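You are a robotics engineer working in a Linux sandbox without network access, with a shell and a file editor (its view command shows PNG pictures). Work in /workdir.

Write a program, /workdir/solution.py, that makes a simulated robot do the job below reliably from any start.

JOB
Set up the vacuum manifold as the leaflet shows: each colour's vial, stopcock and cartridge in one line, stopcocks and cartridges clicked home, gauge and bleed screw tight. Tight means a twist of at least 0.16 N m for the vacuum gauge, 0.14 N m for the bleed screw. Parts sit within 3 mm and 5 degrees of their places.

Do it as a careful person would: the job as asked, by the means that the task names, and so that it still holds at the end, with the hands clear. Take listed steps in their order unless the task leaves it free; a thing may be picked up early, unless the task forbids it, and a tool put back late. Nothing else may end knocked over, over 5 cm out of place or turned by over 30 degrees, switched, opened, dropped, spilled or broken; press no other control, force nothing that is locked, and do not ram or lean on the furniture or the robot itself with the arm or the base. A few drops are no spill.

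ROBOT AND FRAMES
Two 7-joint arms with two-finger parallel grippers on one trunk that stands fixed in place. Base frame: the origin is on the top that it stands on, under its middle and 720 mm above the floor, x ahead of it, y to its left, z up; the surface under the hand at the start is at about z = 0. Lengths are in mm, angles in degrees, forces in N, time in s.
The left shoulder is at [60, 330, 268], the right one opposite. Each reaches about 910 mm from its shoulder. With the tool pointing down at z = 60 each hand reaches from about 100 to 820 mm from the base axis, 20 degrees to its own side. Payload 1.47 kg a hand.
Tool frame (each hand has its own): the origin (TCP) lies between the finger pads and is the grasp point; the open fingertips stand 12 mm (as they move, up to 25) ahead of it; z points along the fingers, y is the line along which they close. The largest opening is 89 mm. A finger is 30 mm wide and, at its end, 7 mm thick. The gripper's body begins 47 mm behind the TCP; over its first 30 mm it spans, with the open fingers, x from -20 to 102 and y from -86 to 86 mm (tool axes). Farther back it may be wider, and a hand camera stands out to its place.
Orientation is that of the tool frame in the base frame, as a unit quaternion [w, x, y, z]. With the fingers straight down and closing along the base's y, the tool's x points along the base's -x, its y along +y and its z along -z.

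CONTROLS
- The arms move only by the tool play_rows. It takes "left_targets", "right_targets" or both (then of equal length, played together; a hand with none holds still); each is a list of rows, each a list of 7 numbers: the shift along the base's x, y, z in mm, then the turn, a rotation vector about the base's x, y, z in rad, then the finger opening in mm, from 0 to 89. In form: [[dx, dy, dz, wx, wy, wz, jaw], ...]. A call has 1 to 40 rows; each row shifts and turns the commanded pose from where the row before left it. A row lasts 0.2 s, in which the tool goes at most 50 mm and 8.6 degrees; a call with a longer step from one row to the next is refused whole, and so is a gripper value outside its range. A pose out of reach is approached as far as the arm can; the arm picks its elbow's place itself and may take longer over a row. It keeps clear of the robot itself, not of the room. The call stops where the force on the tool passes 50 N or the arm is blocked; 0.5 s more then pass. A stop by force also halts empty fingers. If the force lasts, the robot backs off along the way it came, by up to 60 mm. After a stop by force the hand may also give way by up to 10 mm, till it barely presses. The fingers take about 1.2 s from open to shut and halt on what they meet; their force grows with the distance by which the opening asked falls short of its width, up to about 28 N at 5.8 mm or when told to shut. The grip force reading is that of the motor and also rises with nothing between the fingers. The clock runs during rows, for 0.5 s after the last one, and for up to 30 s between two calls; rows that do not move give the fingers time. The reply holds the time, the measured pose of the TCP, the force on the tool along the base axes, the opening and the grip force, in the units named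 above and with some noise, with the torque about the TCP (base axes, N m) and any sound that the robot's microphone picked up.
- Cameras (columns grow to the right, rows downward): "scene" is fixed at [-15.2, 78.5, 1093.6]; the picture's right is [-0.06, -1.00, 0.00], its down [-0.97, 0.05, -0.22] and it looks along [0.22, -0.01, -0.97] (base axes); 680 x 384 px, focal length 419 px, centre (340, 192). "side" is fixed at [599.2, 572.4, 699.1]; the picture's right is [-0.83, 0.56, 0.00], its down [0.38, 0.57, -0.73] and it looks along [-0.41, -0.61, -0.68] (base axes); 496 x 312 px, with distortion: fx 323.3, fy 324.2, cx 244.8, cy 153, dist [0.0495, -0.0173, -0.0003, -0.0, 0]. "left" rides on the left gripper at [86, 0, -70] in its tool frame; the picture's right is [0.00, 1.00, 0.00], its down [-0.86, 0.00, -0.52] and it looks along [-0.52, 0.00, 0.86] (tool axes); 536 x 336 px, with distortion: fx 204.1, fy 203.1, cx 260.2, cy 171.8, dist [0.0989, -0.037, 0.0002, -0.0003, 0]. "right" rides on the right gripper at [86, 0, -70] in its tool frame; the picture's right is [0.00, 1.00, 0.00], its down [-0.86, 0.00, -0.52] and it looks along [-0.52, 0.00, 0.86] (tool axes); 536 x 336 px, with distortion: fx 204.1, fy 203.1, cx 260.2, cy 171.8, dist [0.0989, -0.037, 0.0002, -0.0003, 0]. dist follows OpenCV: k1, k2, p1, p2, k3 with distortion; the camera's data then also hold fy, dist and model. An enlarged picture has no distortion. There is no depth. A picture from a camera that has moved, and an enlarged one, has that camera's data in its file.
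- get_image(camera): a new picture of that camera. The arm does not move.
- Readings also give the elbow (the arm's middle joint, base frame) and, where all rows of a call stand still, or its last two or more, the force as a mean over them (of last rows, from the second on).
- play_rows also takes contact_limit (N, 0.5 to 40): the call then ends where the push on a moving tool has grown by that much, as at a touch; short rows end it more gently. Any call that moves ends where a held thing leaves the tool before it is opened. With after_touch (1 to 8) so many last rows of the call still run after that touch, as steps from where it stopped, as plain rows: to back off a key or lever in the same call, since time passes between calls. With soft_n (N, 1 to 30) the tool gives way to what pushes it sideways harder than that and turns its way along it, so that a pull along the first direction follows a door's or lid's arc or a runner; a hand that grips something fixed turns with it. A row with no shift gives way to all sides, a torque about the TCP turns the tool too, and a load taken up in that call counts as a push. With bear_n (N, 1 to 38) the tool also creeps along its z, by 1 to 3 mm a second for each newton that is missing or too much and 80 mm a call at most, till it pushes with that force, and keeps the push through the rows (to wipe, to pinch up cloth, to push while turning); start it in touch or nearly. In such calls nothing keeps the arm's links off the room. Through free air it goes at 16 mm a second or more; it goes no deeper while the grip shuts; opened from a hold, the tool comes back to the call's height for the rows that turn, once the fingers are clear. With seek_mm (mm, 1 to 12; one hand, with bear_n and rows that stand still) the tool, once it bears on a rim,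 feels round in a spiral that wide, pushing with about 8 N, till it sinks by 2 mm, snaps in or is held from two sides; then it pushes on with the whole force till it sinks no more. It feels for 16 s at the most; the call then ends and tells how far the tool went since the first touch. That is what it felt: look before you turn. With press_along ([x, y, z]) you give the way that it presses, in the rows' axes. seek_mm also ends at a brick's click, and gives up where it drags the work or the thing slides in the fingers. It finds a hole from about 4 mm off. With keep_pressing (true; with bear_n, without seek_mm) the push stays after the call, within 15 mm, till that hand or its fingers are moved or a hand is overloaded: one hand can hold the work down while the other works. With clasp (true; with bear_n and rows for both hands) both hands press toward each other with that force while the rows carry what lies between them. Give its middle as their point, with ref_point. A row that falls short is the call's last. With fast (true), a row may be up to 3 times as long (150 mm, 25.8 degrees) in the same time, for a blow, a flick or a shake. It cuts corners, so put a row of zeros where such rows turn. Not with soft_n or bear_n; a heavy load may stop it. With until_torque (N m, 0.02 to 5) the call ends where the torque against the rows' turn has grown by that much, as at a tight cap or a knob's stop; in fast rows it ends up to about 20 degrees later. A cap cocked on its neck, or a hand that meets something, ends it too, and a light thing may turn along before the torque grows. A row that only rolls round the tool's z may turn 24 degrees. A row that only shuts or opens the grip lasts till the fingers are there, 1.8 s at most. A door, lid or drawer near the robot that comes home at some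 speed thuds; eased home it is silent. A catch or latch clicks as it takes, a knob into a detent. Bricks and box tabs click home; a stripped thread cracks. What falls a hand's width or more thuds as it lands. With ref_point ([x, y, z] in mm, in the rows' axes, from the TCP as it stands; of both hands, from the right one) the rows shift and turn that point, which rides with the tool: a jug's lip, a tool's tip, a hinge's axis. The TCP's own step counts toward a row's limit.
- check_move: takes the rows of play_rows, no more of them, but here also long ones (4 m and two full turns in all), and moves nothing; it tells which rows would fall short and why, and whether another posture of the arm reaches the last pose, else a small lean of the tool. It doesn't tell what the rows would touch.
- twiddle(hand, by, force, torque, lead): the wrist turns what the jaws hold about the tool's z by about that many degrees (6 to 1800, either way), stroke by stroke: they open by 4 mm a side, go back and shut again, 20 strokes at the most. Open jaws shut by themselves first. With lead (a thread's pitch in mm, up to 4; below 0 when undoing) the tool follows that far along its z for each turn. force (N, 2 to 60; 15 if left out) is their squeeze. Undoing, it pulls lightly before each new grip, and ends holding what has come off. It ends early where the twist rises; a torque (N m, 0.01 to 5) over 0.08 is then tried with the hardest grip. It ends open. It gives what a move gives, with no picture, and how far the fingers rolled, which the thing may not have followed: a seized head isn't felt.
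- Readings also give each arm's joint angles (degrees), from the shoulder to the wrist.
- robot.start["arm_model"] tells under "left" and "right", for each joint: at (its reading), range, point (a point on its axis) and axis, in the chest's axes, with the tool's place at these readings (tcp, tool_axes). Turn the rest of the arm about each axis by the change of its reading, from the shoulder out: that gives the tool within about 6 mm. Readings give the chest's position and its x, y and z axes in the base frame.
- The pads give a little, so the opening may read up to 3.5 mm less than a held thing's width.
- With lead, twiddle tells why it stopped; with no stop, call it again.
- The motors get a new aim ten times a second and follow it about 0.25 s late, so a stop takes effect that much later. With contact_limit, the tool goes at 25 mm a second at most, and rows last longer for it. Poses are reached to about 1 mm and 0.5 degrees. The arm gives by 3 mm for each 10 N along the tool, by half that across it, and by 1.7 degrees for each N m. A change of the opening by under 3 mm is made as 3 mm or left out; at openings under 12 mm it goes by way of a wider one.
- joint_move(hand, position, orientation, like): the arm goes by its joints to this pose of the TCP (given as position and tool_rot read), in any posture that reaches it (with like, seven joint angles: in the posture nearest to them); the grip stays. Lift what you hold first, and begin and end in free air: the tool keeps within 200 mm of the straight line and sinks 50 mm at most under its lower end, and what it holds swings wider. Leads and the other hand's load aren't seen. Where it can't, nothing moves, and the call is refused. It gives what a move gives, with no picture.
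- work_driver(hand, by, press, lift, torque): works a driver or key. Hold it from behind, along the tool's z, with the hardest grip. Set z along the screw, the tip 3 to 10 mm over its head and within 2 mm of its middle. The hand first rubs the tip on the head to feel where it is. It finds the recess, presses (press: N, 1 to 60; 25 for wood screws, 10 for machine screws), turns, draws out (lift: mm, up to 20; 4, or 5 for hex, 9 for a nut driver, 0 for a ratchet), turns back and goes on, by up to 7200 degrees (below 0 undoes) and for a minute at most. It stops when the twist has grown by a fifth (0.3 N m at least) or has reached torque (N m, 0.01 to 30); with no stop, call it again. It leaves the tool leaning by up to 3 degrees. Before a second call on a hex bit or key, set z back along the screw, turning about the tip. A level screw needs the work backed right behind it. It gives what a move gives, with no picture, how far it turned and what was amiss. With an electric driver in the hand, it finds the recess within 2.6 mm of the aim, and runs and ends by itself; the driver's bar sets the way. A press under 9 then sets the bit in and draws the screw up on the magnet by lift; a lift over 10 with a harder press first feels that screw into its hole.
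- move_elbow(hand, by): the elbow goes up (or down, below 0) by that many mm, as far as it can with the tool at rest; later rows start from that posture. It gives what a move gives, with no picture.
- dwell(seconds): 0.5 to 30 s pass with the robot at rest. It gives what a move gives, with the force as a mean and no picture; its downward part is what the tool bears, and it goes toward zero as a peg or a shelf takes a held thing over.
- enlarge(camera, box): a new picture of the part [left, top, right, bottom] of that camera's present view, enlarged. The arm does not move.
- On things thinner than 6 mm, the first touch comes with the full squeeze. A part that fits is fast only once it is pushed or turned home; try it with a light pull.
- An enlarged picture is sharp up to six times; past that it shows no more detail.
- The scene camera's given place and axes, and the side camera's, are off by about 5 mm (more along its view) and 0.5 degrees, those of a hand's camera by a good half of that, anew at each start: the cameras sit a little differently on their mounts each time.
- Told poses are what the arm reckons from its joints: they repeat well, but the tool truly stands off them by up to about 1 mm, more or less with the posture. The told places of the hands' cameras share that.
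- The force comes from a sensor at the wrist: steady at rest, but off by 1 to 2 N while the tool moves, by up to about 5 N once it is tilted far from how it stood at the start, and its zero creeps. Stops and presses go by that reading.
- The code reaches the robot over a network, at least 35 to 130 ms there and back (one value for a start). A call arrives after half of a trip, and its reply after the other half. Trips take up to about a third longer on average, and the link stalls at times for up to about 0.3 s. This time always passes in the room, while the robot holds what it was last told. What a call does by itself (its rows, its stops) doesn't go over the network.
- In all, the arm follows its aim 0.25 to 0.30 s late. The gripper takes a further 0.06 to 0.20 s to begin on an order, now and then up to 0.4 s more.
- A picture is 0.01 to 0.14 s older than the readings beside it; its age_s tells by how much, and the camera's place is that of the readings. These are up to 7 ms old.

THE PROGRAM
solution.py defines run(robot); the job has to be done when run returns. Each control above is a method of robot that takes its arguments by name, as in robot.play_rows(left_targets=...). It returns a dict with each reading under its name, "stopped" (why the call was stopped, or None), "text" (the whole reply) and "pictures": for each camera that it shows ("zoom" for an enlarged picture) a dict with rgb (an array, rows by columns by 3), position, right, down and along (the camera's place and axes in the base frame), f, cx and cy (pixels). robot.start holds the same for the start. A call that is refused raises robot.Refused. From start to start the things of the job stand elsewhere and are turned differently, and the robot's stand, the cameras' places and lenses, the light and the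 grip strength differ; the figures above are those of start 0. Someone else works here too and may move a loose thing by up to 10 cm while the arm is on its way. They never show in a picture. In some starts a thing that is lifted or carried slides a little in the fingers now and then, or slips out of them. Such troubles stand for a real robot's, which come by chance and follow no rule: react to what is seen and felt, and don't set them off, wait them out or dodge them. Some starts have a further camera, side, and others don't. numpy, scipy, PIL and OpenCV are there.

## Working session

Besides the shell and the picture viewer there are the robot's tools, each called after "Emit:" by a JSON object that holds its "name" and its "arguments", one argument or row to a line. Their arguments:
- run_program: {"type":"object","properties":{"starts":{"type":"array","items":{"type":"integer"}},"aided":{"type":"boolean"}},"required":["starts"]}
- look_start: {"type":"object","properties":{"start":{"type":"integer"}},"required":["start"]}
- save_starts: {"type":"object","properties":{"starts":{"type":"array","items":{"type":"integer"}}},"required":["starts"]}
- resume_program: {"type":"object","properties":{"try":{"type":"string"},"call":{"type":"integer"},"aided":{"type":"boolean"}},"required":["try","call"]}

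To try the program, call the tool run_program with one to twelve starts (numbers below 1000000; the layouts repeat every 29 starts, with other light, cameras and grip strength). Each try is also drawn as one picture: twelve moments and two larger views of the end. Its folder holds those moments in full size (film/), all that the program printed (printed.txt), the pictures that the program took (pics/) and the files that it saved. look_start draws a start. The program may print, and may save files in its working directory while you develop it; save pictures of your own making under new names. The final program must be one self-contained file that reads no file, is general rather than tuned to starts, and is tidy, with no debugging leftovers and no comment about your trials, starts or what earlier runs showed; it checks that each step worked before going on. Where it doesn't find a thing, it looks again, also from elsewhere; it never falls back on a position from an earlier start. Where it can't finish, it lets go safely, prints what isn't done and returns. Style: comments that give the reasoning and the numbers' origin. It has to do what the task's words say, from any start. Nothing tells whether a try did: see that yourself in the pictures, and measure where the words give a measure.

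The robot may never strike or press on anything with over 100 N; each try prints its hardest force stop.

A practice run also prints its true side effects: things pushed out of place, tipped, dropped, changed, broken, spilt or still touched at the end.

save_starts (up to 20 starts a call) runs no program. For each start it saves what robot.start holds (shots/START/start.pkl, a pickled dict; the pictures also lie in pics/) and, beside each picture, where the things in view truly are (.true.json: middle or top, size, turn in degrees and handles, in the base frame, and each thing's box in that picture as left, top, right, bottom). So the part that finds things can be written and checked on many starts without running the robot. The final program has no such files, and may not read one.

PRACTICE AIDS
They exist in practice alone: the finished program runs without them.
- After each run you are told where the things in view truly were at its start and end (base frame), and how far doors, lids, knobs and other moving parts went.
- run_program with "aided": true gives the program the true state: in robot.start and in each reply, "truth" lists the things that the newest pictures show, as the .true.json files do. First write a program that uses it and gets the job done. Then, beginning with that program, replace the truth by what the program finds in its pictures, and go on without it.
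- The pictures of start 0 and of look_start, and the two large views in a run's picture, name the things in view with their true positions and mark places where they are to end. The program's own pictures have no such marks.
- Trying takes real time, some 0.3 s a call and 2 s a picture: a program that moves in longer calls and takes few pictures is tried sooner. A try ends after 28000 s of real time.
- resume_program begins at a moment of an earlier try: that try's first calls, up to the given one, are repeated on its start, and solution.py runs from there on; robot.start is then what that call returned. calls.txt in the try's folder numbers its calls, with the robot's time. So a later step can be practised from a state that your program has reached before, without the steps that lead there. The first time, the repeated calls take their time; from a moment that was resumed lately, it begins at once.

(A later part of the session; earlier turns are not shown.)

```bash
cd /workdir && cat dev/src/06_plan.py
```

```text
# ---------------------------------------------------------------------------------------------
# Choosing grips and poses
# ---------------------------------------------------------------------------------------------

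TORQUES = {"gauge": 0.22, "bleed": 0.20}    # N m: those asked for, and 0.06 for the sensor's error
ROOMY = 7                                   # how far each open finger stands off the part
LIFT = 28                                   # takes a part out of the deepest hole, the vials' 20 mm
PITCHES = (0, 6, -6, 12, -12, 20, -20, 30, -30, 42, -42, 55, -55)   # at 55 the hand nears the bench


def cheapest(options, patience=150000):
    """The best of many options, of which only the promising ones are worked out; or None.

    Each option is a generator that yields its costs one by one, the quickly known first; a cost
    below 0 counts as none. It ends by returning its plan, a list of finer options, or nothing if
    it proves impossible.
    """
    order = itertools.count()
    queue = [(0, next(order), option) for option in options]
    while queue and next(order) < patience:
        cost, rank, option = heapq.heappop(queue)
        try:
            heapq.heappush(queue, (cost + max(next(option), 0), rank, option))
        except StopIteration as end:
            if isinstance(end.value, SimpleNamespace):
                end.value.cost = cost
                return end.value
            for finer in end.value or ():
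                heapq.heappush(queue, (cost, next(order), finer))
    return None


def hold(part, axes, tips):
    """What the fingers get with these axes and their tips' middle here, both in the part's frame.

    Gives the grip, the width, how long the line of contact is, and how far the pads' nearest and
    farthest edges lie from the part's top; None if they miss or would meet something wider first.
    Pads that close askew to the axis only have to cover the part's middle.
    """
    skin, askew = (part.skin - tips) @ axes, abs(axes[2, 1]) > 0.05
    for start, end, width in [(part.spot - 1, part.spot + 1, 80)] if askew else part.grips:
        under = (np.abs(skin[:, :2]) < (15.5, width / 2 + 12)).all(1) & (skin[:, 2] < 0.5)
        heights = np.arange(start, end + 0.1, 0.5)
        line = (part.stem + heights[:, None] * Z - tips) @ axes
        inside = np.min([16 - np.abs(line[:, 0]), -line[:, 2], 32 + line[:, 2]], 0)     # the pad's edges
        met = heights[inside > 2]
        if len(met) > 4 and under.any() and np.ptp(skin[under, 1]) < width + 1.5:
            low, high = skin[under, 1].min(), skin[under, 1].max()
            tool = frame(tips + axes @ (0, (low + high) / 2, -finger_reach(high - low)), axes)
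            return SimpleNamespace(
                grip=inverse(tool), width=high - low, depth=part.length - met[0] + 2,
                contact=min(2 * inside.min(), 16 - np.abs(line[:, 0]).max()) if askew else np.ptp(met),
                bare=part.length - part.skin[under, 2].max())
    return None


def top_hold(part, roll, depth):
    return hold(part, pointing_down(roll), part.stem + (part.length - depth) * Z)


class Planner:
    """Works out how to pick a part up, pass it over, set it in or lay it aside."""

    def __init__(self, scout):
        self.scout, self.room, self.arms = scout, scout.room, scout.arms
        self.failures = []      # part, arm and tool pose of each attempt that went wrong
        self.known = {}         # slow answers, which hold till something is moved

    def once(self, key, work):
            self.known[key] = work()

    def postures(self, arm, way):
        """The postures down a way that leads out; ways within about 12 mm share them."""
        key = tuple(np.round(np.r_[way[0][:3, :2].ravel() * 20, way[0][:3, 3] / 12, way[-1][2, 3] / 12]))
        return self.once((arm, key), lambda: arm.postures(way[::-1]))

    def clearance(self, tool, points, part):
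        return self.room.distance(place(tool, points), (part,), 20).min()

    def way_out(self, tool, points, part, step):
        """Poses from the tool's out to free air, by this step and then up; and their clearance."""
        way = [tool, shifted(tool, step)]
        gaps = [self.clearance(shifted(tool, step * k), points, part)
                for k in np.linspace(0, 1, int(norm(step) / 14) + 2)]
        for rise in range(18, 150, 18):
            if gaps[-1] > 14 or min(gaps) < 0 or (rise > 75 and gaps[-1] > 8):
                break
            way.append(shifted(way[1], rise * Z))
            gaps.append(self.clearance(way[-1], points, part))
        return way[:2] + way[-1:], min(gaps)

    def distrust(self, part, arm, tool):
        """A cost for trying again what has gone wrong before."""
        return sum(1.5 for p, a, t in self.failures if p is part and a is arm
                   and norm(t[:3, 3] - tool[:3, 3]) < 40 and angle(t[:3, :3].T, tool[:3, :3].T).max() < 20)

    @staticmethod
    def slant_limit(part):
        """A screw is turned about the tool's axis. Other parts may be held somewhat aslant."""
        return 5 if part.kind in TORQUES else 31

    def seating(self, arm, part, grip, width):
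        """How the arm sets the part in with this grip, or None."""
        if angle(grip[:3, 2], -Z) > self.slant_limit(part):
            return None
        points = hand_shape(width + 2 * ROOMY)[1]
        rise = max(part.seat + part.mouth, 92) - part.seat + 20       # over its hole and the tank's rim
        # Round parts get their turn from the hand: count it from the line along which that closes.
        start = np.degrees(np.arctan2(grip[1, 0], grip[1, 1])) if len(part.spins) > 1 else 0

        def option(spin):
            tool = self.scout.seat(part, spin) @ inverse(grip)
            # Best with the fingers closing along the tank or across it, as they then have most room.
            yield abs((self.scout.tank.pose[:3, :3].T @ tool[:3, 1])[:2].prod()) + self.distrust(part, arm, tool)
            way, gap = self.way_out(tool, points, part, rise * Z)
            if gap < 1.5:
                return None
            yield 0.4 * (6 - gap)
            q = self.postures(arm, way)
            if q is None:
                return None
            yield arm.strain(q[-1]) - 0.3
            return SimpleNamespace(spin=spin, way=way, posture=q[0])

        return cheapest(option(start + spin) for spin in part.spins)

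    def meeting(self, giver, part, grip, width):
        """Where and how the other hand takes the part over by its top, or None."""
        taker, (giver_shape, giver_points) = giver.other, hand_shape(width + 2 * ROOMY)

        def option(roll, depth):
            yield 0.15 * (part.head - depth)
            held = self.once((part, roll, depth), lambda: top_hold(part, roll, depth))
            relative, (shape, points) = grip @ inverse(held.grip), hand_shape(held.width + 2 * ROOMY)
            # The cameras see the part best, and are least in the way, from opposite sides.
            yield 0.4 * (1 - relative[2, 0])
            if min(giver_shape.distance(place(relative, points)).min(),
                   shape.distance(place(inverse(relative), giver_points)).min()) < 1.8:
                return None
            seating = self.once((taker, part, roll * (len(part.spins) == 1)),
                                lambda: self.seating(taker, part, held.grip, held.width))
            if seating is None:
                return None
            yield 0.5 * (seating.cost - 0.5)
            return list(self.venues(giver, part, grip, giver_points, held, relative))

        rolls = range(0, 360, 90 if part.kind == "stopcock" else 30)
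        return cheapest((option(roll, depth) for roll in rolls for depth in range(part.head, 5, -2)), 25000)

    def venues(self, giver, part, grip, points, held, relative):
        """Options for the two hands to meet: in a V, each from its own side, low over the bench."""
        taker, taking = giver.other, hand_shape(held.width + 2 * ROOMY)[1]
        # The V in the giver's frame: z is its middle, and x leads from the giver to the taker.
        vee = frame(place(grip, part.shape.middle), axes_along(-Z - relative[:3, 2] + 1e-3 * X, Z - relative[:3, 2]))

        def by_spot(spot):
            # What slips out should fall on the bench, and not far.
            over_tank = self.scout.tank.distance(np.array([*spot[:2], 50])) < 50
            yield abs(spot[0] - 330) / 200 + abs(spot[1]) / 400 + (spot[2] - 170) / 200 + 0.6 * over_tank
            return [by_turns(spot, *turns) for turns in itertools.product((0, 30, -30), (0, 30, -30), (0, 20, -20))
                    if np.count_nonzero(turns) < 3]

        def by_turns(spot, lean, yaw, tip):
            yield (abs(lean) + abs(yaw) + 1.5 * abs(tip)) / 60
            tool = frame(spot, turn(Z, yaw - 90 * giver.side) @ turn(X, lean) @ turn(Y, tip)) @ inverse(vee)
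            goal = tool @ relative
            before, after = goal @ frame(-110 * Z), tool @ frame(-80 * Z)
            for pose, hand in ((tool, points), (goal, taking), (before, taking), (after, points)):
                if self.clearance(pose, hand[::3], part) < 20 or place(pose, hand)[:, 2].min() < 60:
                    return None
            yield self.distrust(part, giver, tool)
            ours = self.postures(giver, [after, tool])
            theirs = ours and taker.postures([before, goal], ours[0])
            if not theirs:
                return None
            yield 0.5 * (giver.strain(ours[0]) + taker.strain(theirs[1]) - 2)
            return SimpleNamespace(held=held, postures=(ours[0], theirs[0]), tool=tool)

        return map(by_spot, itertools.product((330, 400, 260), range(-200, 201, 100), (170, 240, 320)))

    def picking(self, part, aside=False):
        """The best way to pick the part up where it lies, with what has to follow; or None."""
        pose, axis = part.pose, part.pose[:3, 2]
        standing, floor = abs(axis[2]) > 0.95, max(place(pose, part.skin)[:, 2].min(), 0)
        plain = top_hold(part, 90, part.head)
        setters = [] if aside else [arm for arm in self.arms if part.kind in ("stopcock", "lid")
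                                    or self.seating(arm, part, plain.grip, plain.width)]

        def by_direction(key, closing):
            if abs(closing[2]) > 0.44:      # beyond 26 degrees the lower finger can't get round the part
                return None
            ahead = turn(closing, key[1]) @ unit(closing * closing[2] - Z)
            yield (angle(ahead, -Z) / 28) ** 2 + 3 * abs(closing[2])
            axes, slant = np.stack([np.cross(closing, ahead), closing, ahead], 1), angle(ahead, -axis)
            along = abs(closing @ axis)
            # A part that is held askew may twist in the fingers, the more so the less square it is.
            uses = [("lay aside", 8 + 4 * along * np.sqrt(1.001 - along ** 2), self.arms)]
            if along < 0.05 and slant < self.slant_limit(part):
                uses.append(("set in", slant / 20, setters))
            if along < 0.05 and slant > 60:
                uses.append(("pass", 1.5, [arm.other for arm in setters]))
            return [by_use(key, axes, margin, *use) for use in uses if use[2] for margin in (ROOMY, 3.5)]

        def by_use(key, axes, margin, use, cost, arms):
            yield cost + 0.2 * (ROOMY - margin)
            # The pads' middle is tried along the axis or, where they close askew, across the part.
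            if abs(axes[:, 1] @ axis) < 0.05:
                width, span = part.grips[-1][2], part.length / 2 + 14
                anchors = place(pose, part.stem + (part.length / 2 + np.arange(-1, 1, 0.05)[:, None] * span) * Z)
            else:
                width = part.length
                anchors = place(pose, part.spot * Z) + np.arange(-14, 15, 2)[:, None] * unit(np.cross(axes[:, 1], Z))
            # The pads reach up to 10 mm past the axis, and stay 1.2 mm over what the part rests on.
            sag = 15 * abs(axes[2, 0]) + (width / 2 + margin + 7) * abs(axes[2, 1])
            past = np.minimum((anchors[:, 2:] - floor - 1.2 - sag) / -axes[2, 2], 10)
            return [by_place((*key, k), axes, margin, use, arms, tips)
                    for k, tips in enumerate(anchors + past * axes[:, 2])]

        def by_place(key, axes, margin, use, arms, tips):
            held = hold(part, pose[:3, :3].T @ axes, place(inverse(pose), tips))
            if held is None or (use == "pass" and held.bare < 8):
                return None
            yield 0.15 * (10 - held.contact)
            if use == "set in" or standing and axis[2] > 0:
                yield 0.1 * abs(held.depth - part.head)
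            else:       # near its middle, and with room over its top for the other hand
                yield 0.02 * abs(part.length - held.bare - held.depth)
                yield 0.3 * (part.head + 2.5 - held.bare) * (use == "pass")
            tool, opening = pose @ inverse(held.grip), min(held.width + 2 * margin, 88)
            hand, points = hand_shape(opening)
            if self.clearance(tool, points, part) < 0.8 or hand.distance(place(held.grip, part.skin[::3])).min() < 1:
                return None
            way, gap = self.way_out(tool, points, part, -65 * axes[:, 2])
            gap = min(gap, self.clearance(shifted(tool, LIFT * Z), points, part))
            if gap < 0.8:
                return None
            yield 0.4 * (6 - gap) + 1.0 * (gap < 2)
            sight = np.linspace(part.middle, place(way[1], CAMERA_PLACE), 20)[2:]
            yield 0.6 * (self.room.distance(sight, (part,)).min() < 3)
            plan = dict(use=use, grip=held.grip, width=held.width, opening=opening, way=way)
            return [by_arm(key, SimpleNamespace(arm=arm, **plan)) for arm in arms]

        def by_arm(key, plan):
            arm = plan.arm
            yield self.distrust(part, arm, plan.way[0]) + (arm.side * pose[1, 3] < 0) * min(abs(pose[1, 3]) / 500, 0.2)
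            q = self.postures(arm, plan.way)
            if q is None:
                return None
            plan.posture = q[0]
            yield arm.strain(q[-1]) - 0.5
            if plan.use != "lay aside":
                work = self.seating if plan.use == "set in" else self.meeting
                alike = key[1:] if standing and len(part.spins) > 1 else key     # round parts have no heading
                sequel = self.once((arm, part, plan.use, alike), lambda: work(arm, part, plan.grip, plan.width))
                if sequel is None:
                    return None
                yield 0.5 * (sequel.cost - 2)
            return plan

        if standing:
            rolls = {"lid": (90, 270), "stopcock": range(0, 360, 90)}.get(part.kind, range(0, 360, 15))
            closings = [turn(axis, roll) @ pose[:3, 0] for roll in rolls]
        else:
            # Across the axis. Where a wall leaves no room for that: end to end or, if stubby, any way.
            across = unit(np.cross(axis, Z))
            closings = [turn(axis, roll) @ across for roll in range(0, 360, 9)] + [axis, -axis]
            closings += [turn(Z, yaw) @ across for yaw in range(0, 360, 15) if yaw % 90 and part.length < 40]
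        return cheapest(by_direction((k, pitch), closing) for k, closing in enumerate(closings) for pitch in PITCHES)

    def staging(self, arm):
        """Where the arm can lay its load down: on a clear patch that both hands reach. Or None."""
        part, points = arm.load, hand_shape(min(arm.gap + 2 * ROOMY, 89))[1]
        skin = place(arm.grip, part.skin[::3])
        # Lean the tool so that the part comes as near to a rest as it can.
        lean = min(range(-55, 56), key=lambda k: abs(k) / 20 + min(
            abs(angle(pointing_down(0, k) @ arm.grip[:3, 2], Z) - angle(axes[:, 2], Z))
            for axes, height in part.rests if height >= 0))

        def by_spot(spot):
            yield norm(spot - (320, 0, 0)) / 250 + (110 - self.room.distance(spot[None], (part,), 110)[0]) / 25
            return [by_yaw(spot, yaw) for yaw in range(0, 360, 45)]

        def by_yaw(spot, yaw):
            axes = pointing_down(yaw, lean)
            lowest = min((skin @ axes[2]).min(), (points @ axes[2]).min() - 1)
            tool = frame((spot - axes @ skin.mean(0)) * (1, 1, 0) - lowest * Z, axes)
            way, gap = self.way_out(tool, np.r_[points, skin], part, 60 * Z)
            if gap < 6:
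                return None
            yield 0.1 * (20 - gap) + self.distrust(part, arm, tool)
            q = self.postures(arm, way)
            if q is None:
                return None
            yield arm.strain(q[-1]) - 0.5 + 0.1 * np.abs(q[0] - arm.joints).max()
            return SimpleNamespace(way=way, posture=q[0])

        spots = np.array(list(itertools.product(range(160, 521, 30), range(-300, 301, 30), [8])), float)
        return cheapest(map(by_spot, spots))
```

```bash
cd /workdir && cat dev/src/07_job.py dev/src/09_dev.py
```

```text
# ---------------------------------------------------------------------------------------------
# The job
# ---------------------------------------------------------------------------------------------

LIGHT_PUSH = 5      # well over the force sensor's error
FIRM_PUSH = 22      # the push fits click home at 10 to 15 N
PITCH = 1.2         # between those of the two threads, which take three to six turns


def caught(part, width, gap):
    """Whether the fingers have stopped on the part. The pads give by up to 3.5 mm, and they may
    miss a stopcock's lever and close on its 13 mm body."""
    return (13 if part.kind == "stopcock" else width) - 4 < gap < width + 2


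def centred(part, grip, gap):
    """The grip with the part's stem where the shut pads leave it: midway, but for a lever."""
    offset = -np.sign(grip[1, 0]) * max(gap - 13, 0) / 2 * (part.kind == "stopcock")
    return shifted(grip, (offset - place(grip, part.stem + part.length * Z)[1]) * Y)


class Job:
    def __init__(self, robot):
        room, readings = Room(), dict(robot.start)
        self.arms = left, right = [Arm(robot, name, room, readings) for name in ("left", "right")]
        left.other, right.other = right, left
        self.room, self.scout = room, Scout(room, self.arms)
        self.planner = Planner(self.scout)
        self.attempt = None     # the part, arm and tool pose now being tried
        self.misses = 0         # how often the present grip has let its part down

    def holder(self, part):
        return next((arm for arm in self.arms if arm.load is part), None)

    # -- single stages

    def pick(self, part, aside=False):
        scout = self.scout
        before = part.pose
        side = 0 if before is None else before[1, 3]
        scout.examine(part, min(self.arms, key=lambda arm: -arm.side * side))
        self.planner.known.clear()
        plan = self.planner.picking(part, aside)
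        if plan is None:
            return self.make_room(part, aside)
        note('PICK', part.name, plan.arm.name, plan.use, 'cost', plan.cost, 'tool', plan.way[0], 'w', plan.width, plan.opening, 'grip', plan.grip, error(part, part.pose))  # DEV
        arm, pose = plan.arm, part.pose
        self.attempt = part, arm, plan.way[0]
        arm.set_fingers(plan.opening)
        arm.approach(plan)
        # A last look, with this arm's own error in it, also shows if the part was moved meanwhile.
        round_ = abs(pose[2, 2]) > 0.95 and len(part.spins) > 1
        seen = scout.track(part, [arm.camera.look(part.middle, 2 * part.shape.radius + 60)],
                           (5, 5, 0.05, 0.05, 0.05, 0.05 if round_ else 8), 0.4)
        tool = part.pose @ inverse(plan.grip)
        # Where something spoils the view from here, it must do that the part has twice been found there.
        stayed = before is not None and norm(before[:3, 3] - pose[:3, 3]) < 2 and self.planner.distrust(*self.attempt)
        if norm(tool[:3, 3] - plan.way[0][:3, 3]) > 3.5 or not (seen or stayed):
            raise Setback(f"the {part.name} isn't where it was")
        arm.glide(tool @ frame(-55 * Z))
        short = arm.feel(tool)
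        if short > 3:
            raise Setback(f"the fingers met something on their way to the {part.name}")
        arm.set_fingers(0)
        # A part that was met askew may turn square to the pads.
        if not (caught(part, plan.width, arm.gap) or (plan.use == "lay aside" and arm.gap > 9)):
            arm.set_fingers(plan.opening)
            raise Setback(f"the fingers didn't get the {part.name} right")
        arm.load, arm.grip, part.pose = part, inverse(arm.pose) @ part.pose, None
        arm.grip[1, 3] = plan.grip[1, 3]
        if plan.use != "lay aside":
            arm.grip = centred(part, arm.grip, arm.gap)
        self.misses = 2 * (plan.use == "lay aside")
        arm.withdraw()

    def make_room(self, part, aside):
        """No grip fits: lay the nearest loose neighbour aside."""
        near = [p for p in self.scout.loose() if p is not part and p.pose is not None
                and p.distance(part.middle) < part.shape.radius + 50]
        if aside or not near:
            raise Setback(f"the fingers have no room at the {part.name}")
        self.pick(min(near, key=lambda p: p.distance(part.middle)), aside=True)

    def lay_aside(self, arm):
        part, plan = arm.load, self.planner.staging(arm)
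        if plan is None:
            raise Setback(f"there is no room to lay the {part.name} down")
        note('ASIDE', part.name, arm.name, plan.way[0])  # DEV
        self.attempt = part, arm, plan.way[0]
        arm.approach(plan)
        unloaded = arm.read("ft_force")
        arm.feel(shifted(plan.way[0], -4 * Z), 3)
        arm.ease(unloaded)
        self.let_go(arm, arm.pose @ arm.grip)

    def let_go(self, arm, pose):
        arm.load.pose, arm.load = pose, None
        arm.set_fingers(arm.gap + 2 * ROOMY)
        arm.withdraw()

    def pass_over(self, giver, plan):
        scout, part, taker, held = self.scout, giver.load, giver.other, plan.held
        note('PASS', part.name, giver.name, plan.tool, 'cost', plan.cost, 'grip', held.grip)  # DEV
        self.attempt = part, giver, plan.tool
        taker.set_fingers(held.width + 2 * ROOMY)
        giver.travel(plan.postures[0])
        taker.travel(plan.postures[1])
        start, views = taker.pose, [scout.look_at_load(giver, giver)]
        try:
            for ahead in (25, 0):
                views.append(scout.look_at_load(taker, giver))
                if scout.fit_grip(giver, views) is None:
                    raise Setback(f"the {part.name} isn't seen in the hand")
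                goal = giver.pose @ giver.grip @ inverse(held.grip)
                # If the part sits deeper in the giver's fingers than was meant, take less of it.
                for back in range(part.head - 4):
                    points = place(goal @ frame(-back * Z), taker.outline())
                    if hand_shape(giver.gap)[0].distance(place(inverse(giver.pose), points)).min() > 1.8:
                        break
                if held.depth - back < 5 or not taker.reaches(goal @ frame(-(back + ahead) * Z)):
                    raise Setback(f"the other hand can't get at the {part.name}")
                taker.glide(goal @ frame(-(back + 25) * Z))
            if taker.feel(goal @ frame(-back * Z)) > 2.5:
                raise Setback(f"the hands met before the {part.name} was reached")
            grip = inverse(taker.pose) @ giver.pose @ giver.grip
            taker.set_fingers(0)
            if not caught(part, held.width, taker.gap):
                raise Setback(f"the other hand didn't get the {part.name} right")
        except Setback:
            taker.set_fingers(held.width + 2 * ROOMY)
            taker.glide(start)
            raise
        # The pads set the part square to them.
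        grip = frame(grip[:3, 3], axes_along(grip[:3, 2] * (1, 0, 1), grip[:3, 0]))
        taker.load, taker.grip, giver.load, self.misses = part, centred(part, grip, taker.gap), None, 0
        giver.set_fingers(giver.gap + 2 * ROOMY)
        giver.glide(giver.pose @ frame(-80 * Z))
        giver.park()

    def set_in(self, arm, plan):
        scout, part = self.scout, arm.load
        note('SET', part.name, arm.name, plan.way[0], 'cost', plan.cost)  # DEV
        self.attempt = part, arm, plan.way[0]
        arm.approach(plan)
        if part is scout.lid:       # held over the tank, it would hide the rings
            arm.glide(shifted(arm.pose, 10 * Z - 70 * scout.tank.pose[:3, 1]))
        scout.follow(arm, place(scout.seat(part, 0), part.mouth * Z if part is not scout.lid else -45 * Z))
        scout.check_grip(arm)
        seat = scout.seat(part, plan.spin)
        tool = seat @ inverse(arm.grip)
        if angle(tool[:3, 2], plan.way[0][:3, 2]) > 5 or norm(tool[:3, 3] - plan.way[0][:3, 3]) > 12:
            note('SLID', part.name)  # DEV
            return      # it has slid in the fingers; the next stage plans for the grip as it is now

        def tip():
            return (arm.pose @ arm.grip)[:3, 3] - seat[:3, 3]

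        arm.glide(shifted(tool, plan.way[1][:3, 3] - plan.way[0][:3, 3]))
        unloaded = arm.read("ft_force")
        if arm.feel(shifted(tool, (part.mouth + 4) * Z)) > 3:
            raise Setback(f"something is in the way of the {part.name}")
        arm.nudge(-tip() * (1, 1, 0))
        heard = arm.press(LIGHT_PUSH, unloaded, soft_n=2)
        note('  light', part.kind, tip())  # DEV
        if tip()[2] > min(part.inside, 4):      # perhaps on the hole's rim
            heard += arm.press(9, unloaded, seek_mm=4)
            note('  seek', part.kind, tip())  # DEV
        done = tip()[2] < part.inside
        if part.kind in ("stopcock", "cartridge"):
            for _ in range(2):
                if "snap" not in heard and tip()[2] < part.mouth:
                    heard += arm.press(FIRM_PUSH, unloaded, soft_n=2)
                    note('  firm', part.kind, tip())  # DEV
            done = "snap" in heard
        arm.ease(unloaded)
        if not done:
            raise Setback(f"the {part.name} didn't go in")
        if part.kind == "vial":
            self.stand_up(arm)
        if part.kind in TORQUES:
            self.tighten(arm, seat)
        else:
            self.let_go(arm, seat)
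        scout.home.add(part)
        self.confirm(arm, part)

    def stand_up(self, arm):
        """Only its ring holds a vial, so it stays at whatever slant it is let go."""
        for _ in range(2):
            score, pose = self.scout.fit_in_ring(arm.load, [self.scout.look_at_load(arm, arm)])
            if score < IN_RING or angle(pose[:3, 2], Z) < 2.5:
                return
            arm.grip = inverse(arm.pose) @ pose
            upright = frame(self.scout.seat(arm.load, 0)[:3, 3] + Z / 2, axes_along(Z, pose[:3, 0]))
            note('STAND UP', arm.load.name)  # DEV
            arm.glide(upright @ inverse(arm.grip))

    def tighten(self, arm, seat):
        """Twiddling lets go between strokes; from the first one on, the thread holds the screw."""
        part = arm.load
        part.pose, arm.load = seat, None
        for _ in range(3):
            reply = arm.call("twiddle", hand=arm.name, by=1440, force=15, torque=TORQUES[part.kind], lead=PITCH)
            arm.opening = arm.gap
            if "rose to the torque" in reply["text"]:
                return arm.withdraw()
        raise Setback(f"the {part.name} doesn't come tight")

    def confirm(self, arm, part):
        """See that the part stands in its place. One that has clicked or come tight is left alone."""
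        scout, seat = self.scout, part.pose
        view = arm.camera.look(part.middle, 2 * part.shape.radius + 60)
        if part.kind == "vial":
            score, part.pose = scout.fit_in_ring(part, [view])
            right = score > IN_RING and angle(part.pose[:3, 2], Z) < 3.5
        else:
            seen = scout.track(part, [view], (3, 3, 0.05, 0.05, 0.05, 1 if part is scout.lid else 5), 0.35)
            right = seen and norm(part.middle - place(seat, part.shape.middle)) < 3
        note('CONFIRM', part.name, right)  # DEV
        if not right and part.kind in ("vial", "lid"):
            scout.home.remove(part)
            raise Setback(f"the {part.name} doesn't sit right")
        part.pose = seat

    # -- the whole

    def advance(self, part):
        """Bring the part one stage nearer to its place."""
        planner = self.planner
        planner.known.clear()
        arm = next((arm for arm in self.arms if arm.load), None)
        if arm is None:
            return self.pick(part)
        if arm.load is part and self.misses < 2:
            seating = planner.seating(arm, part, arm.grip, arm.gap)
            if seating:
                return self.set_in(arm, seating)
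            meeting = angle(arm.grip[:3, 2], -Z) > 55 and planner.meeting(arm, part, arm.grip, arm.gap)
            if meeting:
                return self.pass_over(arm, meeting)
        self.lay_aside(arm)

    def recover(self):
        """After a setback: see whether the load is still there, and get into free air."""
        if self.attempt:
            self.planner.failures.append(self.attempt)
        self.misses += 1
        for arm in self.arms:
            if arm.load:
                arm.set_fingers(0)
                if arm.gap < 5:     # it has slipped out: start to look for it under the hand
                    note('DROPPED', arm.load.name, arm.pose)  # DEV
                    arm.load.pose, arm.load = levelled(arm.pose @ arm.grip, 0), None
                    arm.call("dwell", seconds=2)
            try:
                arm.withdraw()
            except Setback as setback:
                print(setback)

    def do_step(self, parts):
        """Set these parts in, those with most room first; says whether all are home."""
        scout, stages = self.scout, dict.fromkeys(parts, 0)

        def crowding(part):
            return 0 if part.pose is None else -self.room.distance(part.middle[None], (part, *scout.holders), 150)[0]

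        while True:
            # A part takes three stages, or five if it is laid aside first. The rest is for setbacks.
            waiting = [p for p in parts if p not in scout.home and stages[p] < 24]
            if not waiting:
                return scout.home.issuperset(parts)
            part = min(waiting, key=lambda p: (not self.holder(p), stages[p] // 6, crowding(p)))
            stages[part] += 1
            self.attempt = None
            try:
                self.advance(part)
            except Setback as setback:
                print(setback)
                note('SETBACK', setback)  # DEV
                stages[part] += 1
                self.recover()

    def clear_away(self):
        for arm in self.arms:
            try:
                if arm.load:
                    self.planner.known.clear()
                    self.lay_aside(arm)
                arm.withdraw()
                arm.park()
            except Setback as setback:
                print(setback)

    def look_around(self):
        for _ in range(3):
            try:
                return self.scout.survey()
            except Setback as setback:
                print(setback)
                self.recover()
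        return False

    def work(self):
        scout = self.scout
        if self.look_around():
            for kinds in (("vial",), ("lid",), ("gauge", "bleed"), ("stopcock",), ("cartridge",)):
                if not self.do_step([p for p in scout.parts + [scout.lid] if p.kind in kinds]):
                    break
        self.clear_away()
        missing = [p.name for p in scout.parts + [scout.lid] if p not in scout.home]
        print("Not set in: " + ", ".join(missing) if missing else "The manifold is set up.")


def run(robot):
    Job(robot).work()
# DEV<
import pickle, time, traceback
LOGFILE = None
def note(*a):
    global LOGFILE
    if LOGFILE is None: LOGFILE = open('log.txt', 'w')
    def f(x):
        if isinstance(x, np.ndarray):
            if x.shape == (4, 4): return '[%s z%s x%s]' % (np.round(x[:3, 3], 1).tolist(), np.round(x[:3, 2], 3).tolist(), np.round(x[:3, 0], 2).tolist())
            return np.round(x, 2).tolist()
        return round(float(x), 2) if isinstance(x, (float, np.floating)) else x
    print(*[f(x) for x in a], file=LOGFILE, flush=True)
def trace(arm, control, arguments, reply):
    extra = [l for l in reply['text'].split('\n') if not l.startswith(('left_', 'right_', 'chest', 'time', 'truth', 'left joints', 'right joints'))]
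    if control == 'check_move':
        if 'short' in reply['text']: note('   .', arm.name, control, extra)
        return
    opts = {k: v for k, v in arguments.items() if not k.endswith('targets') and k not in ('hand', 'position', 'orientation', 'like', 'press_along')}
    if 'like' in arguments: opts['dq'] = round(float(np.abs(arm.read('joint angles') - arguments['like']).max()), 1)
    note('   .', '%.1f' % reply.get('time', 0), '#%d' % NCALL[0], arm.name[0], control[:5], opts or '', arm.read('position'), 'F', arm.read('ft_force'), 'gap', arm.gap, [e[:260] for e in extra] or '')
TRUTH = {}
NPIC = [0]
NCALL = [0]
def keep_truth(reply):
    reply['pictures']['zoom']['index'] = NPIC[0]
    NPIC[0] += 1
    TRUTH.clear(); TRUTH.update({t['name'].replace('collection ', ''): t for t in reply.get('truth') or []})
def error(thing, pose):
    t = TRUTH.get('manifold tank' if thing.name == 'tank' else thing.name)
    if t is None or pose is None: return 'pic #%d' % NCALL[0]
    return 'pic #%d err %s tilt %.0f/%s yaw %s' % (NCALL[0], np.round(place(pose, thing.shape.middle) - t['centre'], 1).tolist(), angle(pose[:3, 2], Z), t['tilt'], t['yaw'])
JOB = []
SNAPS = [0, None, 0]
def dev_pack(x):
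    job = JOB[0]
    if isinstance(x, View): return ('@view', x.camera.arm.name, x.indices, x.world)
    if isinstance(x, Arm): return ('@arm', x.name)
    if isinstance(x, Thing) and x in job.room.things: return ('@thing', job.room.things.index(x))
    if isinstance(x, (list, tuple, set)): return [dev_pack(y) for y in x]
    if isinstance(x, SimpleNamespace): return ('@ns', {k: dev_pack(v) for k, v in vars(x).items()})
    return None if callable(x) else x
def dev_arms():
    job = JOB[0]
    return dict(readings={k: v for k, v in job.arms[0].readings.items() if k.startswith(('left_', 'right_', 'time'))},
                arms=[(dev_pack(a.load), None if a.grip is None else a.grip.copy(), a.opening, a.camera.correction, a.camera.gains) for a in job.arms])
def dev_world():
    job = JOB[0]
    return dict(dev_arms(), poses=[t.pose for t in job.room.things], leads=[list(getattr(t, 'leads', [])) for t in job.room.things],
                home=dev_pack(job.scout.home), failures=dev_pack(job.planner.failures), truth=dict(TRUTH), call=NCALL[0])
def dev_wrap(cls, name, quiet=False):
    f = getattr(cls, name)
    def g(self, *a, **k):
        if not JOB or (SNAPS[2] and quiet): return f(self, *a, **k)
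        if SNAPS[1] is None: SNAPS[1] = open('snaps.pkl', 'wb')
        n = SNAPS[0]; SNAPS[0] += 1
        pickle.dump(dict(cls=cls.__name__, name=name, self=dev_pack(self) if isinstance(self, Arm) else None, args=dev_pack(a), kw={q: dev_pack(v) for q, v in k.items()}, world=dev_world()), SNAPS[1]); SNAPS[1].flush()
        t = time.process_time(); SNAPS[2] += quiet
        if not quiet: note('@%d' % n, name)
        try: return f(self, *a, **k)
        finally:
            SNAPS[2] -= quiet
            if quiet or time.process_time() - t > 3: note('@%d' % n, name, 'took %.1f' % (time.process_time() - t))
    setattr(cls, name, g)
class DevStop(Exception): pass
class DevRobot:
    def __init__(s, r): s.r = r; s.start = r.start; s.Refused = r.Refused
    def __getattr__(s, k):
        def f(**a):
            NCALL[0] += 1
            return getattr(s.r, k)(**a)
        return f
def dev_install():
    for name in ('locate', 'track', 'fit_grip', 'find_line', 'find_leads', 'calibrate'): dev_wrap(Scout, name)
    for name in ('picking', 'seating', 'meeting', 'staging'): dev_wrap(Planner, name, True)
    init, recover, travel = View.__init__, Job.recover, Arm.travel
    def new_init(self, pictures, camera):
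        init(self, pictures, camera); self.indices = [p['index'] for p in pictures]; self.world = dev_arms()
    View.__init__ = new_init
    count = [0]
    def new_recover(self):
        count[0] += 1
        if count[0] > DEV_SETBACKS: raise DevStop()
        recover(self)
    Job.recover = new_recover
    def new_travel(self, goal):
        try: travel(self, goal)
        except NoWay as e:
            n = SNAPS[0]; SNAPS[0] += 1
            if SNAPS[1] is None: SNAPS[1] = open('snaps.pkl', 'wb')
            pickle.dump(dict(cls='Arm', name='travel', self=dev_pack(self), args=[goal], kw={}, world=dev_world()), SNAPS[1]); SNAPS[1].flush()
            note('@%d' % n, 'NOWAY', e); raise
    Arm.travel = new_travel
DEV_SETBACKS = 9
def run(robot):
    dev_install()
    JOB.append(Job(DevRobot(robot)))
    try: JOB[0].work()
    except DevStop: print('dev stop')
    except Exception:
        note(traceback.format_exc()); print(traceback.format_exc()[-700:])
    note('CPU', time.process_time())
# DEV>
```

```bash
cd /workdir && cat dev/snap.py && ls dev && for s in 58 59 60 62 64 65 66 67; do echo == $s; grep -n "NOWAY\|SETBACK" runs/018_start$s/log.txt | cut -c1-150 | head -40; done
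```

```text
"""R=Snaps('016_start0'); job,call,args=R.load(k) restores the world at snapshot @k with the CURRENT source."""
import sys,pickle,glob,json,numpy as np,cv2
sys.path.insert(0,'/workdir/dev')
from vt import S,draw,label,mont,geo
from types import SimpleNamespace
def fmt(x):
    if isinstance(x,np.ndarray):
        if x.shape==(4,4): return '[%s z%s x%s]'%(np.round(x[:3,3],1).tolist(),np.round(x[:3,2],3).tolist(),np.round(x[:3,0],2).tolist())
        return np.round(x,2).tolist()
    return round(float(x),2) if isinstance(x,(float,np.floating)) else x
def loud(): S.note=lambda *a: print(*[fmt(x) for x in a])
def quiet(): S.note=lambda *a: None
loud()
class Snaps:
    def __init__(s,d):
        s.dir=glob.glob(f'/workdir/runs/{d}')[0]; s.start=int(s.dir.split('start')[-1]); s.snaps=[]
        with open(s.dir+'/snaps.pkl','rb') as f:
            while True:
                try: s.snaps.append(pickle.load(f))
                except Exception: break
        s.files=sorted(glob.glob(s.dir+'/pics/*_zoom.png'),key=lambda f:int(f.split('/')[-1].split('_')[0]))
        class R:
            start=pickle.load(open(f'/workdir/shots/{s.start%29}/start.pkl','rb'))
            class Refused(Exception): pass
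        s.job=S.Job(R)
    def arms(s,w):
        s.job.arms[0].readings.update(w['readings'])
        for a,(load,grip,opening,corr,gains) in zip(s.job.arms,w['arms']):
            a.load,a.grip,a.opening=s.unpack(load),None if grip is None else grip.copy(),opening
            a.camera.correction=corr
            if gains is not None: a.camera.gains=gains
    def unpack(s,x):
        if isinstance(x,tuple) and x and isinstance(x[0],str):
            if x[0]=='@arm': return s.job.arms[x[1]=='right']
            if x[0]=='@thing': return s.job.room.things[x[1]]
            if x[0]=='@ns': return SimpleNamespace(**{k:s.unpack(v) for k,v in x[1].items()})
            if x[0]=='@view':
                s.arms(x[3]); v=S.View([geo.load(s.files[i]) for i in x[2]],s.job.arms[x[1]=='right'].camera); v.files=[s.files[i] for i in x[2]]; return v
        if isinstance(x,list): return [s.unpack(y) for y in x]
        return x
    def load(s,k):
        sn=s.snaps[k]; w=sn['world']; job=s.job
        args=s.unpack(sn['args']); kw={q:s.unpack(v) for q,v in sn['kw'].items()}
        s.arms(w)
        for t,p,l in zip(job.room.things,w['poses'],w['leads']):
            t.pose=p
            if hasattr(t,'leads'): t.leads=list(l)
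        job.scout.home.clear(); job.scout.home.update(s.unpack(w['home']))
        job.planner.failures[:]=[tuple(f) for f in s.unpack(w['failures'])]; job.planner.known.clear()
        S.TRUTH.clear(); S.TRUTH.update(w['truth']); S.NCALL[0]=w['call']
        owner={'Scout':job.scout,'Planner':job.planner,'Arm':s.unpack(sn['self']),'Job':job}[sn['cls']]
        s.truth=w['truth']; s.name=sn['name']; s.args=args; s.kw=kw
        return getattr(owner,sn['name']),args,kw
    def redo(s,k):
        f,a,kw=s.load(k); return f(*a,**kw)
    def find(s,name): return [k for k,x in enumerate(s.snaps) if x['name']==name]
    def show(s,k,size=300):
        """pictures of a snapshot's fit, after redoing it"""
        f,a,kw=s.load(k); r=f(*a,**kw); sc=s.job.scout
        if s.name=='fit_grip': thing=a[0].load; pose=a[0].pose@a[0].grip
        else: thing=a[0]; pose=r if isinstance(r,np.ndarray) else thing.pose
        if pose is None: return [label(cv2.resize(np.clip(v.rgb,0,255).astype(np.uint8)[...,::-1],(size,size)),f'{k} none') for v in a[1]]
        return [label(draw(v,thing.shape,pose,size,screens=sc.screens(),span=max(2.6*thing.shape.radius,60) if thing.shape.radius<100 else 250),f'{s.start}@{k} {s.name} {thing.name}') for v in a[1][:4]]
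def sheet(ims,cols=5,out='/workdir/view/a.png'):
    while len(ims)%cols: ims.append(np.zeros_like(ims[0]))
    cv2.imwrite(out,np.vstack([np.hstack(ims[i:i+cols]) for i in range(0,len(ims),cols)]))
if __name__=='__main__':
    ims=[]
    for spec in sys.argv[1:]:
        d,ks=spec.split(':'); R=Snaps(d)
        for k in ks.split(','): ims+=R.show(int(k))
    sheet(ims,min(len(ims),4))
build.py
conf.py
conf2.py
d1.py
d2.py
e1.py
e2.py
e3.py
e4.py
e5.py
e6.py
e7.py
e8.py
ed.py
ekin.py
elib.py
evals.py
geo.py
kin0.py
mk.sh
mont.py
noway.py
noway2.py
ring.py
ringh.py
rv.py
snap.py
src
src_017
tleads.py
tloc2.py
tlocate.py
topview.py
tplan.py
truth.py
tune.py
vcal.py
vt.py
== 58
326:SETBACK the vacuum gauge doesn't come tight
352:SETBACK the fingers didn't get the bleed screw right
401:SETBACK the bleed screw isn't where it was
443:SETBACK the manifold lid can't be found
465:SETBACK the manifold lid can't be found
471:SETBACK the left arm was stopped on its way: stopped (left hand): the held thing left the tool; the commanded pose is now the measured one
523:SETBACK the bleed screw isn't where it was
548:SETBACK the fingers didn't get the vacuum gauge right
572:SETBACK the bleed screw isn't where it was
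614:SETBACK the bleed screw isn't where it was
== 59
645:@106 NOWAY the right arm has no clear way
646:SETBACK the right arm has no clear way
657:@109 NOWAY the right arm has no clear way
658:SETBACK the right arm has no clear way
669:@112 NOWAY the right arm has no clear way
670:SETBACK the right arm has no clear way
704:SETBACK the other hand can't get at the green cartridge
716:SETBACK the other hand can't get at the green cartridge
758:SETBACK the other hand can't get at the yellow cartridge
770:SETBACK the other hand can't get at the yellow cartridge
812:SETBACK the other hand can't get at the blue cartridge
824:SETBACK the other hand can't get at the blue cartridge
864:SETBACK the other hand can't get at the yellow cartridge
== 60
403:SETBACK the fingers didn't get the red stopcock right
725:SETBACK the other hand can't get at the yellow cartridge
737:SETBACK the other hand can't get at the yellow cartridge
778:SETBACK the other hand can't get at the green cartridge
790:SETBACK the other hand can't get at the green cartridge
833:SETBACK the other hand can't get at the blue cartridge
847:SETBACK the other hand can't get at the blue cartridge
889:SETBACK the other hand can't get at the red cartridge
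901:SETBACK the other hand can't get at the red cartridge
949:SETBACK the other hand can't get at the red cartridge
== 62
376:@61 NOWAY the left arm has no clear way
377:@62 NOWAY the left arm has no clear way
378:@63 NOWAY the left arm has no clear way
379:@64 NOWAY the left arm has no clear way
657:SETBACK the other hand can't get at the red stopcock
767:SETBACK the other hand can't get at the green cartridge
781:SETBACK the other hand can't get at the green cartridge
825:SETBACK the other hand can't get at the red cartridge
837:SETBACK the other hand can't get at the red cartridge
881:SETBACK the other hand can't get at the yellow cartridge
895:SETBACK the other hand can't get at the yellow cartridge
972:SETBACK the other hand can't get at the blue cartridge
987:SETBACK the other hand can't get at the blue cartridge
1029:SETBACK the other hand can't get at the green cartridge
== 64
172:@25 NOWAY the right arm has no clear way
173:SETBACK the right arm has no clear way
446:@71 NOWAY the left arm has no clear way
447:SETBACK the left arm has no clear way
451:@73 NOWAY the left arm has no clear way
452:SETBACK the left arm has no clear way
456:@75 NOWAY the left arm has no clear way
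457:SETBACK the left arm has no clear way
461:@77 NOWAY the left arm has no clear way
462:SETBACK the left arm has no clear way
466:@79 NOWAY the left arm has no clear way
467:SETBACK the left arm has no clear way
471:@81 NOWAY the left arm has no clear way
472:SETBACK the left arm has no clear way
476:@83 NOWAY the left arm has no clear way
477:SETBACK the left arm has no clear way
481:@85 NOWAY the left arm has no clear way
482:SETBACK the left arm has no clear way
486:@87 NOWAY the left arm has no clear way
487:SETBACK the left arm has no clear way
== 65
320:SETBACK the vacuum gauge didn't go in
349:SETBACK the vacuum gauge doesn't come tight
443:SETBACK the manifold lid can't be found
465:SETBACK the manifold lid can't be found
641:@104 NOWAY the right arm has no clear way
677:@110 NOWAY the right arm has no clear way
715:SETBACK the vacuum gauge can't be found
779:@126 NOWAY the left arm has no clear way
853:@138 NOWAY the left arm has no clear way
854:@139 NOWAY the left arm has no clear way
933:SETBACK the vacuum gauge can't be found
944:@152 NOWAY the left arm has no clear way
984:@159 NOWAY the left arm has no clear way
1115:SETBACK the vacuum gauge can't be found
1178:@189 NOWAY the left arm has no clear way
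1218:@196 NOWAY the left arm has no clear way
1352:SETBACK the vacuum gauge can't be found
1416:@226 NOWAY the left arm has no clear way
1490:@238 NOWAY the left arm has no clear way
1491:@239 NOWAY the left arm has no clear way
1570:SETBACK the vacuum gauge can't be found
1595:@254 NOWAY the left arm has no clear way
1635:@261 NOWAY the left arm has no clear way
1766:SETBACK the vacuum gauge can't be found
== 66
271:@41 NOWAY the right arm has no clear way
272:SETBACK the right arm has no clear way
276:@43 NOWAY the right arm has no clear way
277:SETBACK the right arm has no clear way
281:@45 NOWAY the right arm has no clear way
282:SETBACK the right arm has no clear way
286:@47 NOWAY the right arm has no clear way
287:SETBACK the right arm has no clear way
569:SETBACK the right arm can't reach all the way
584:@99 NOWAY joint_move was refused: it found no way there; nothing moved
585:SETBACK joint_move was refused: it found no way there; nothing moved
600:SETBACK the right arm can't reach all the way
796:SETBACK the other hand can't get at the yellow cartridge
808:SETBACK the other hand can't get at the yellow cartridge
851:SETBACK the other hand can't get at the green cartridge
== 67
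120:@17 NOWAY the right arm has no clear way
121:SETBACK the right arm has no clear way
194:@30 NOWAY the right arm has no clear way
195:SETBACK the right arm has no clear way
257:@42 NOWAY the right arm has no clear way
258:SETBACK the right arm has no clear way
727:SETBACK the other hand can't get at the red cartridge
741:SETBACK the other hand can't get at the red cartridge
784:SETBACK the other hand can't get at the green cartridge
796:SETBACK the other hand can't get at the green cartridge
866:SETBACK the other hand can't get at the yellow cartridge
878:SETBACK the other hand can't get at the yellow cartridge
957:SETBACK the other hand can't get at the blue cartridge
```

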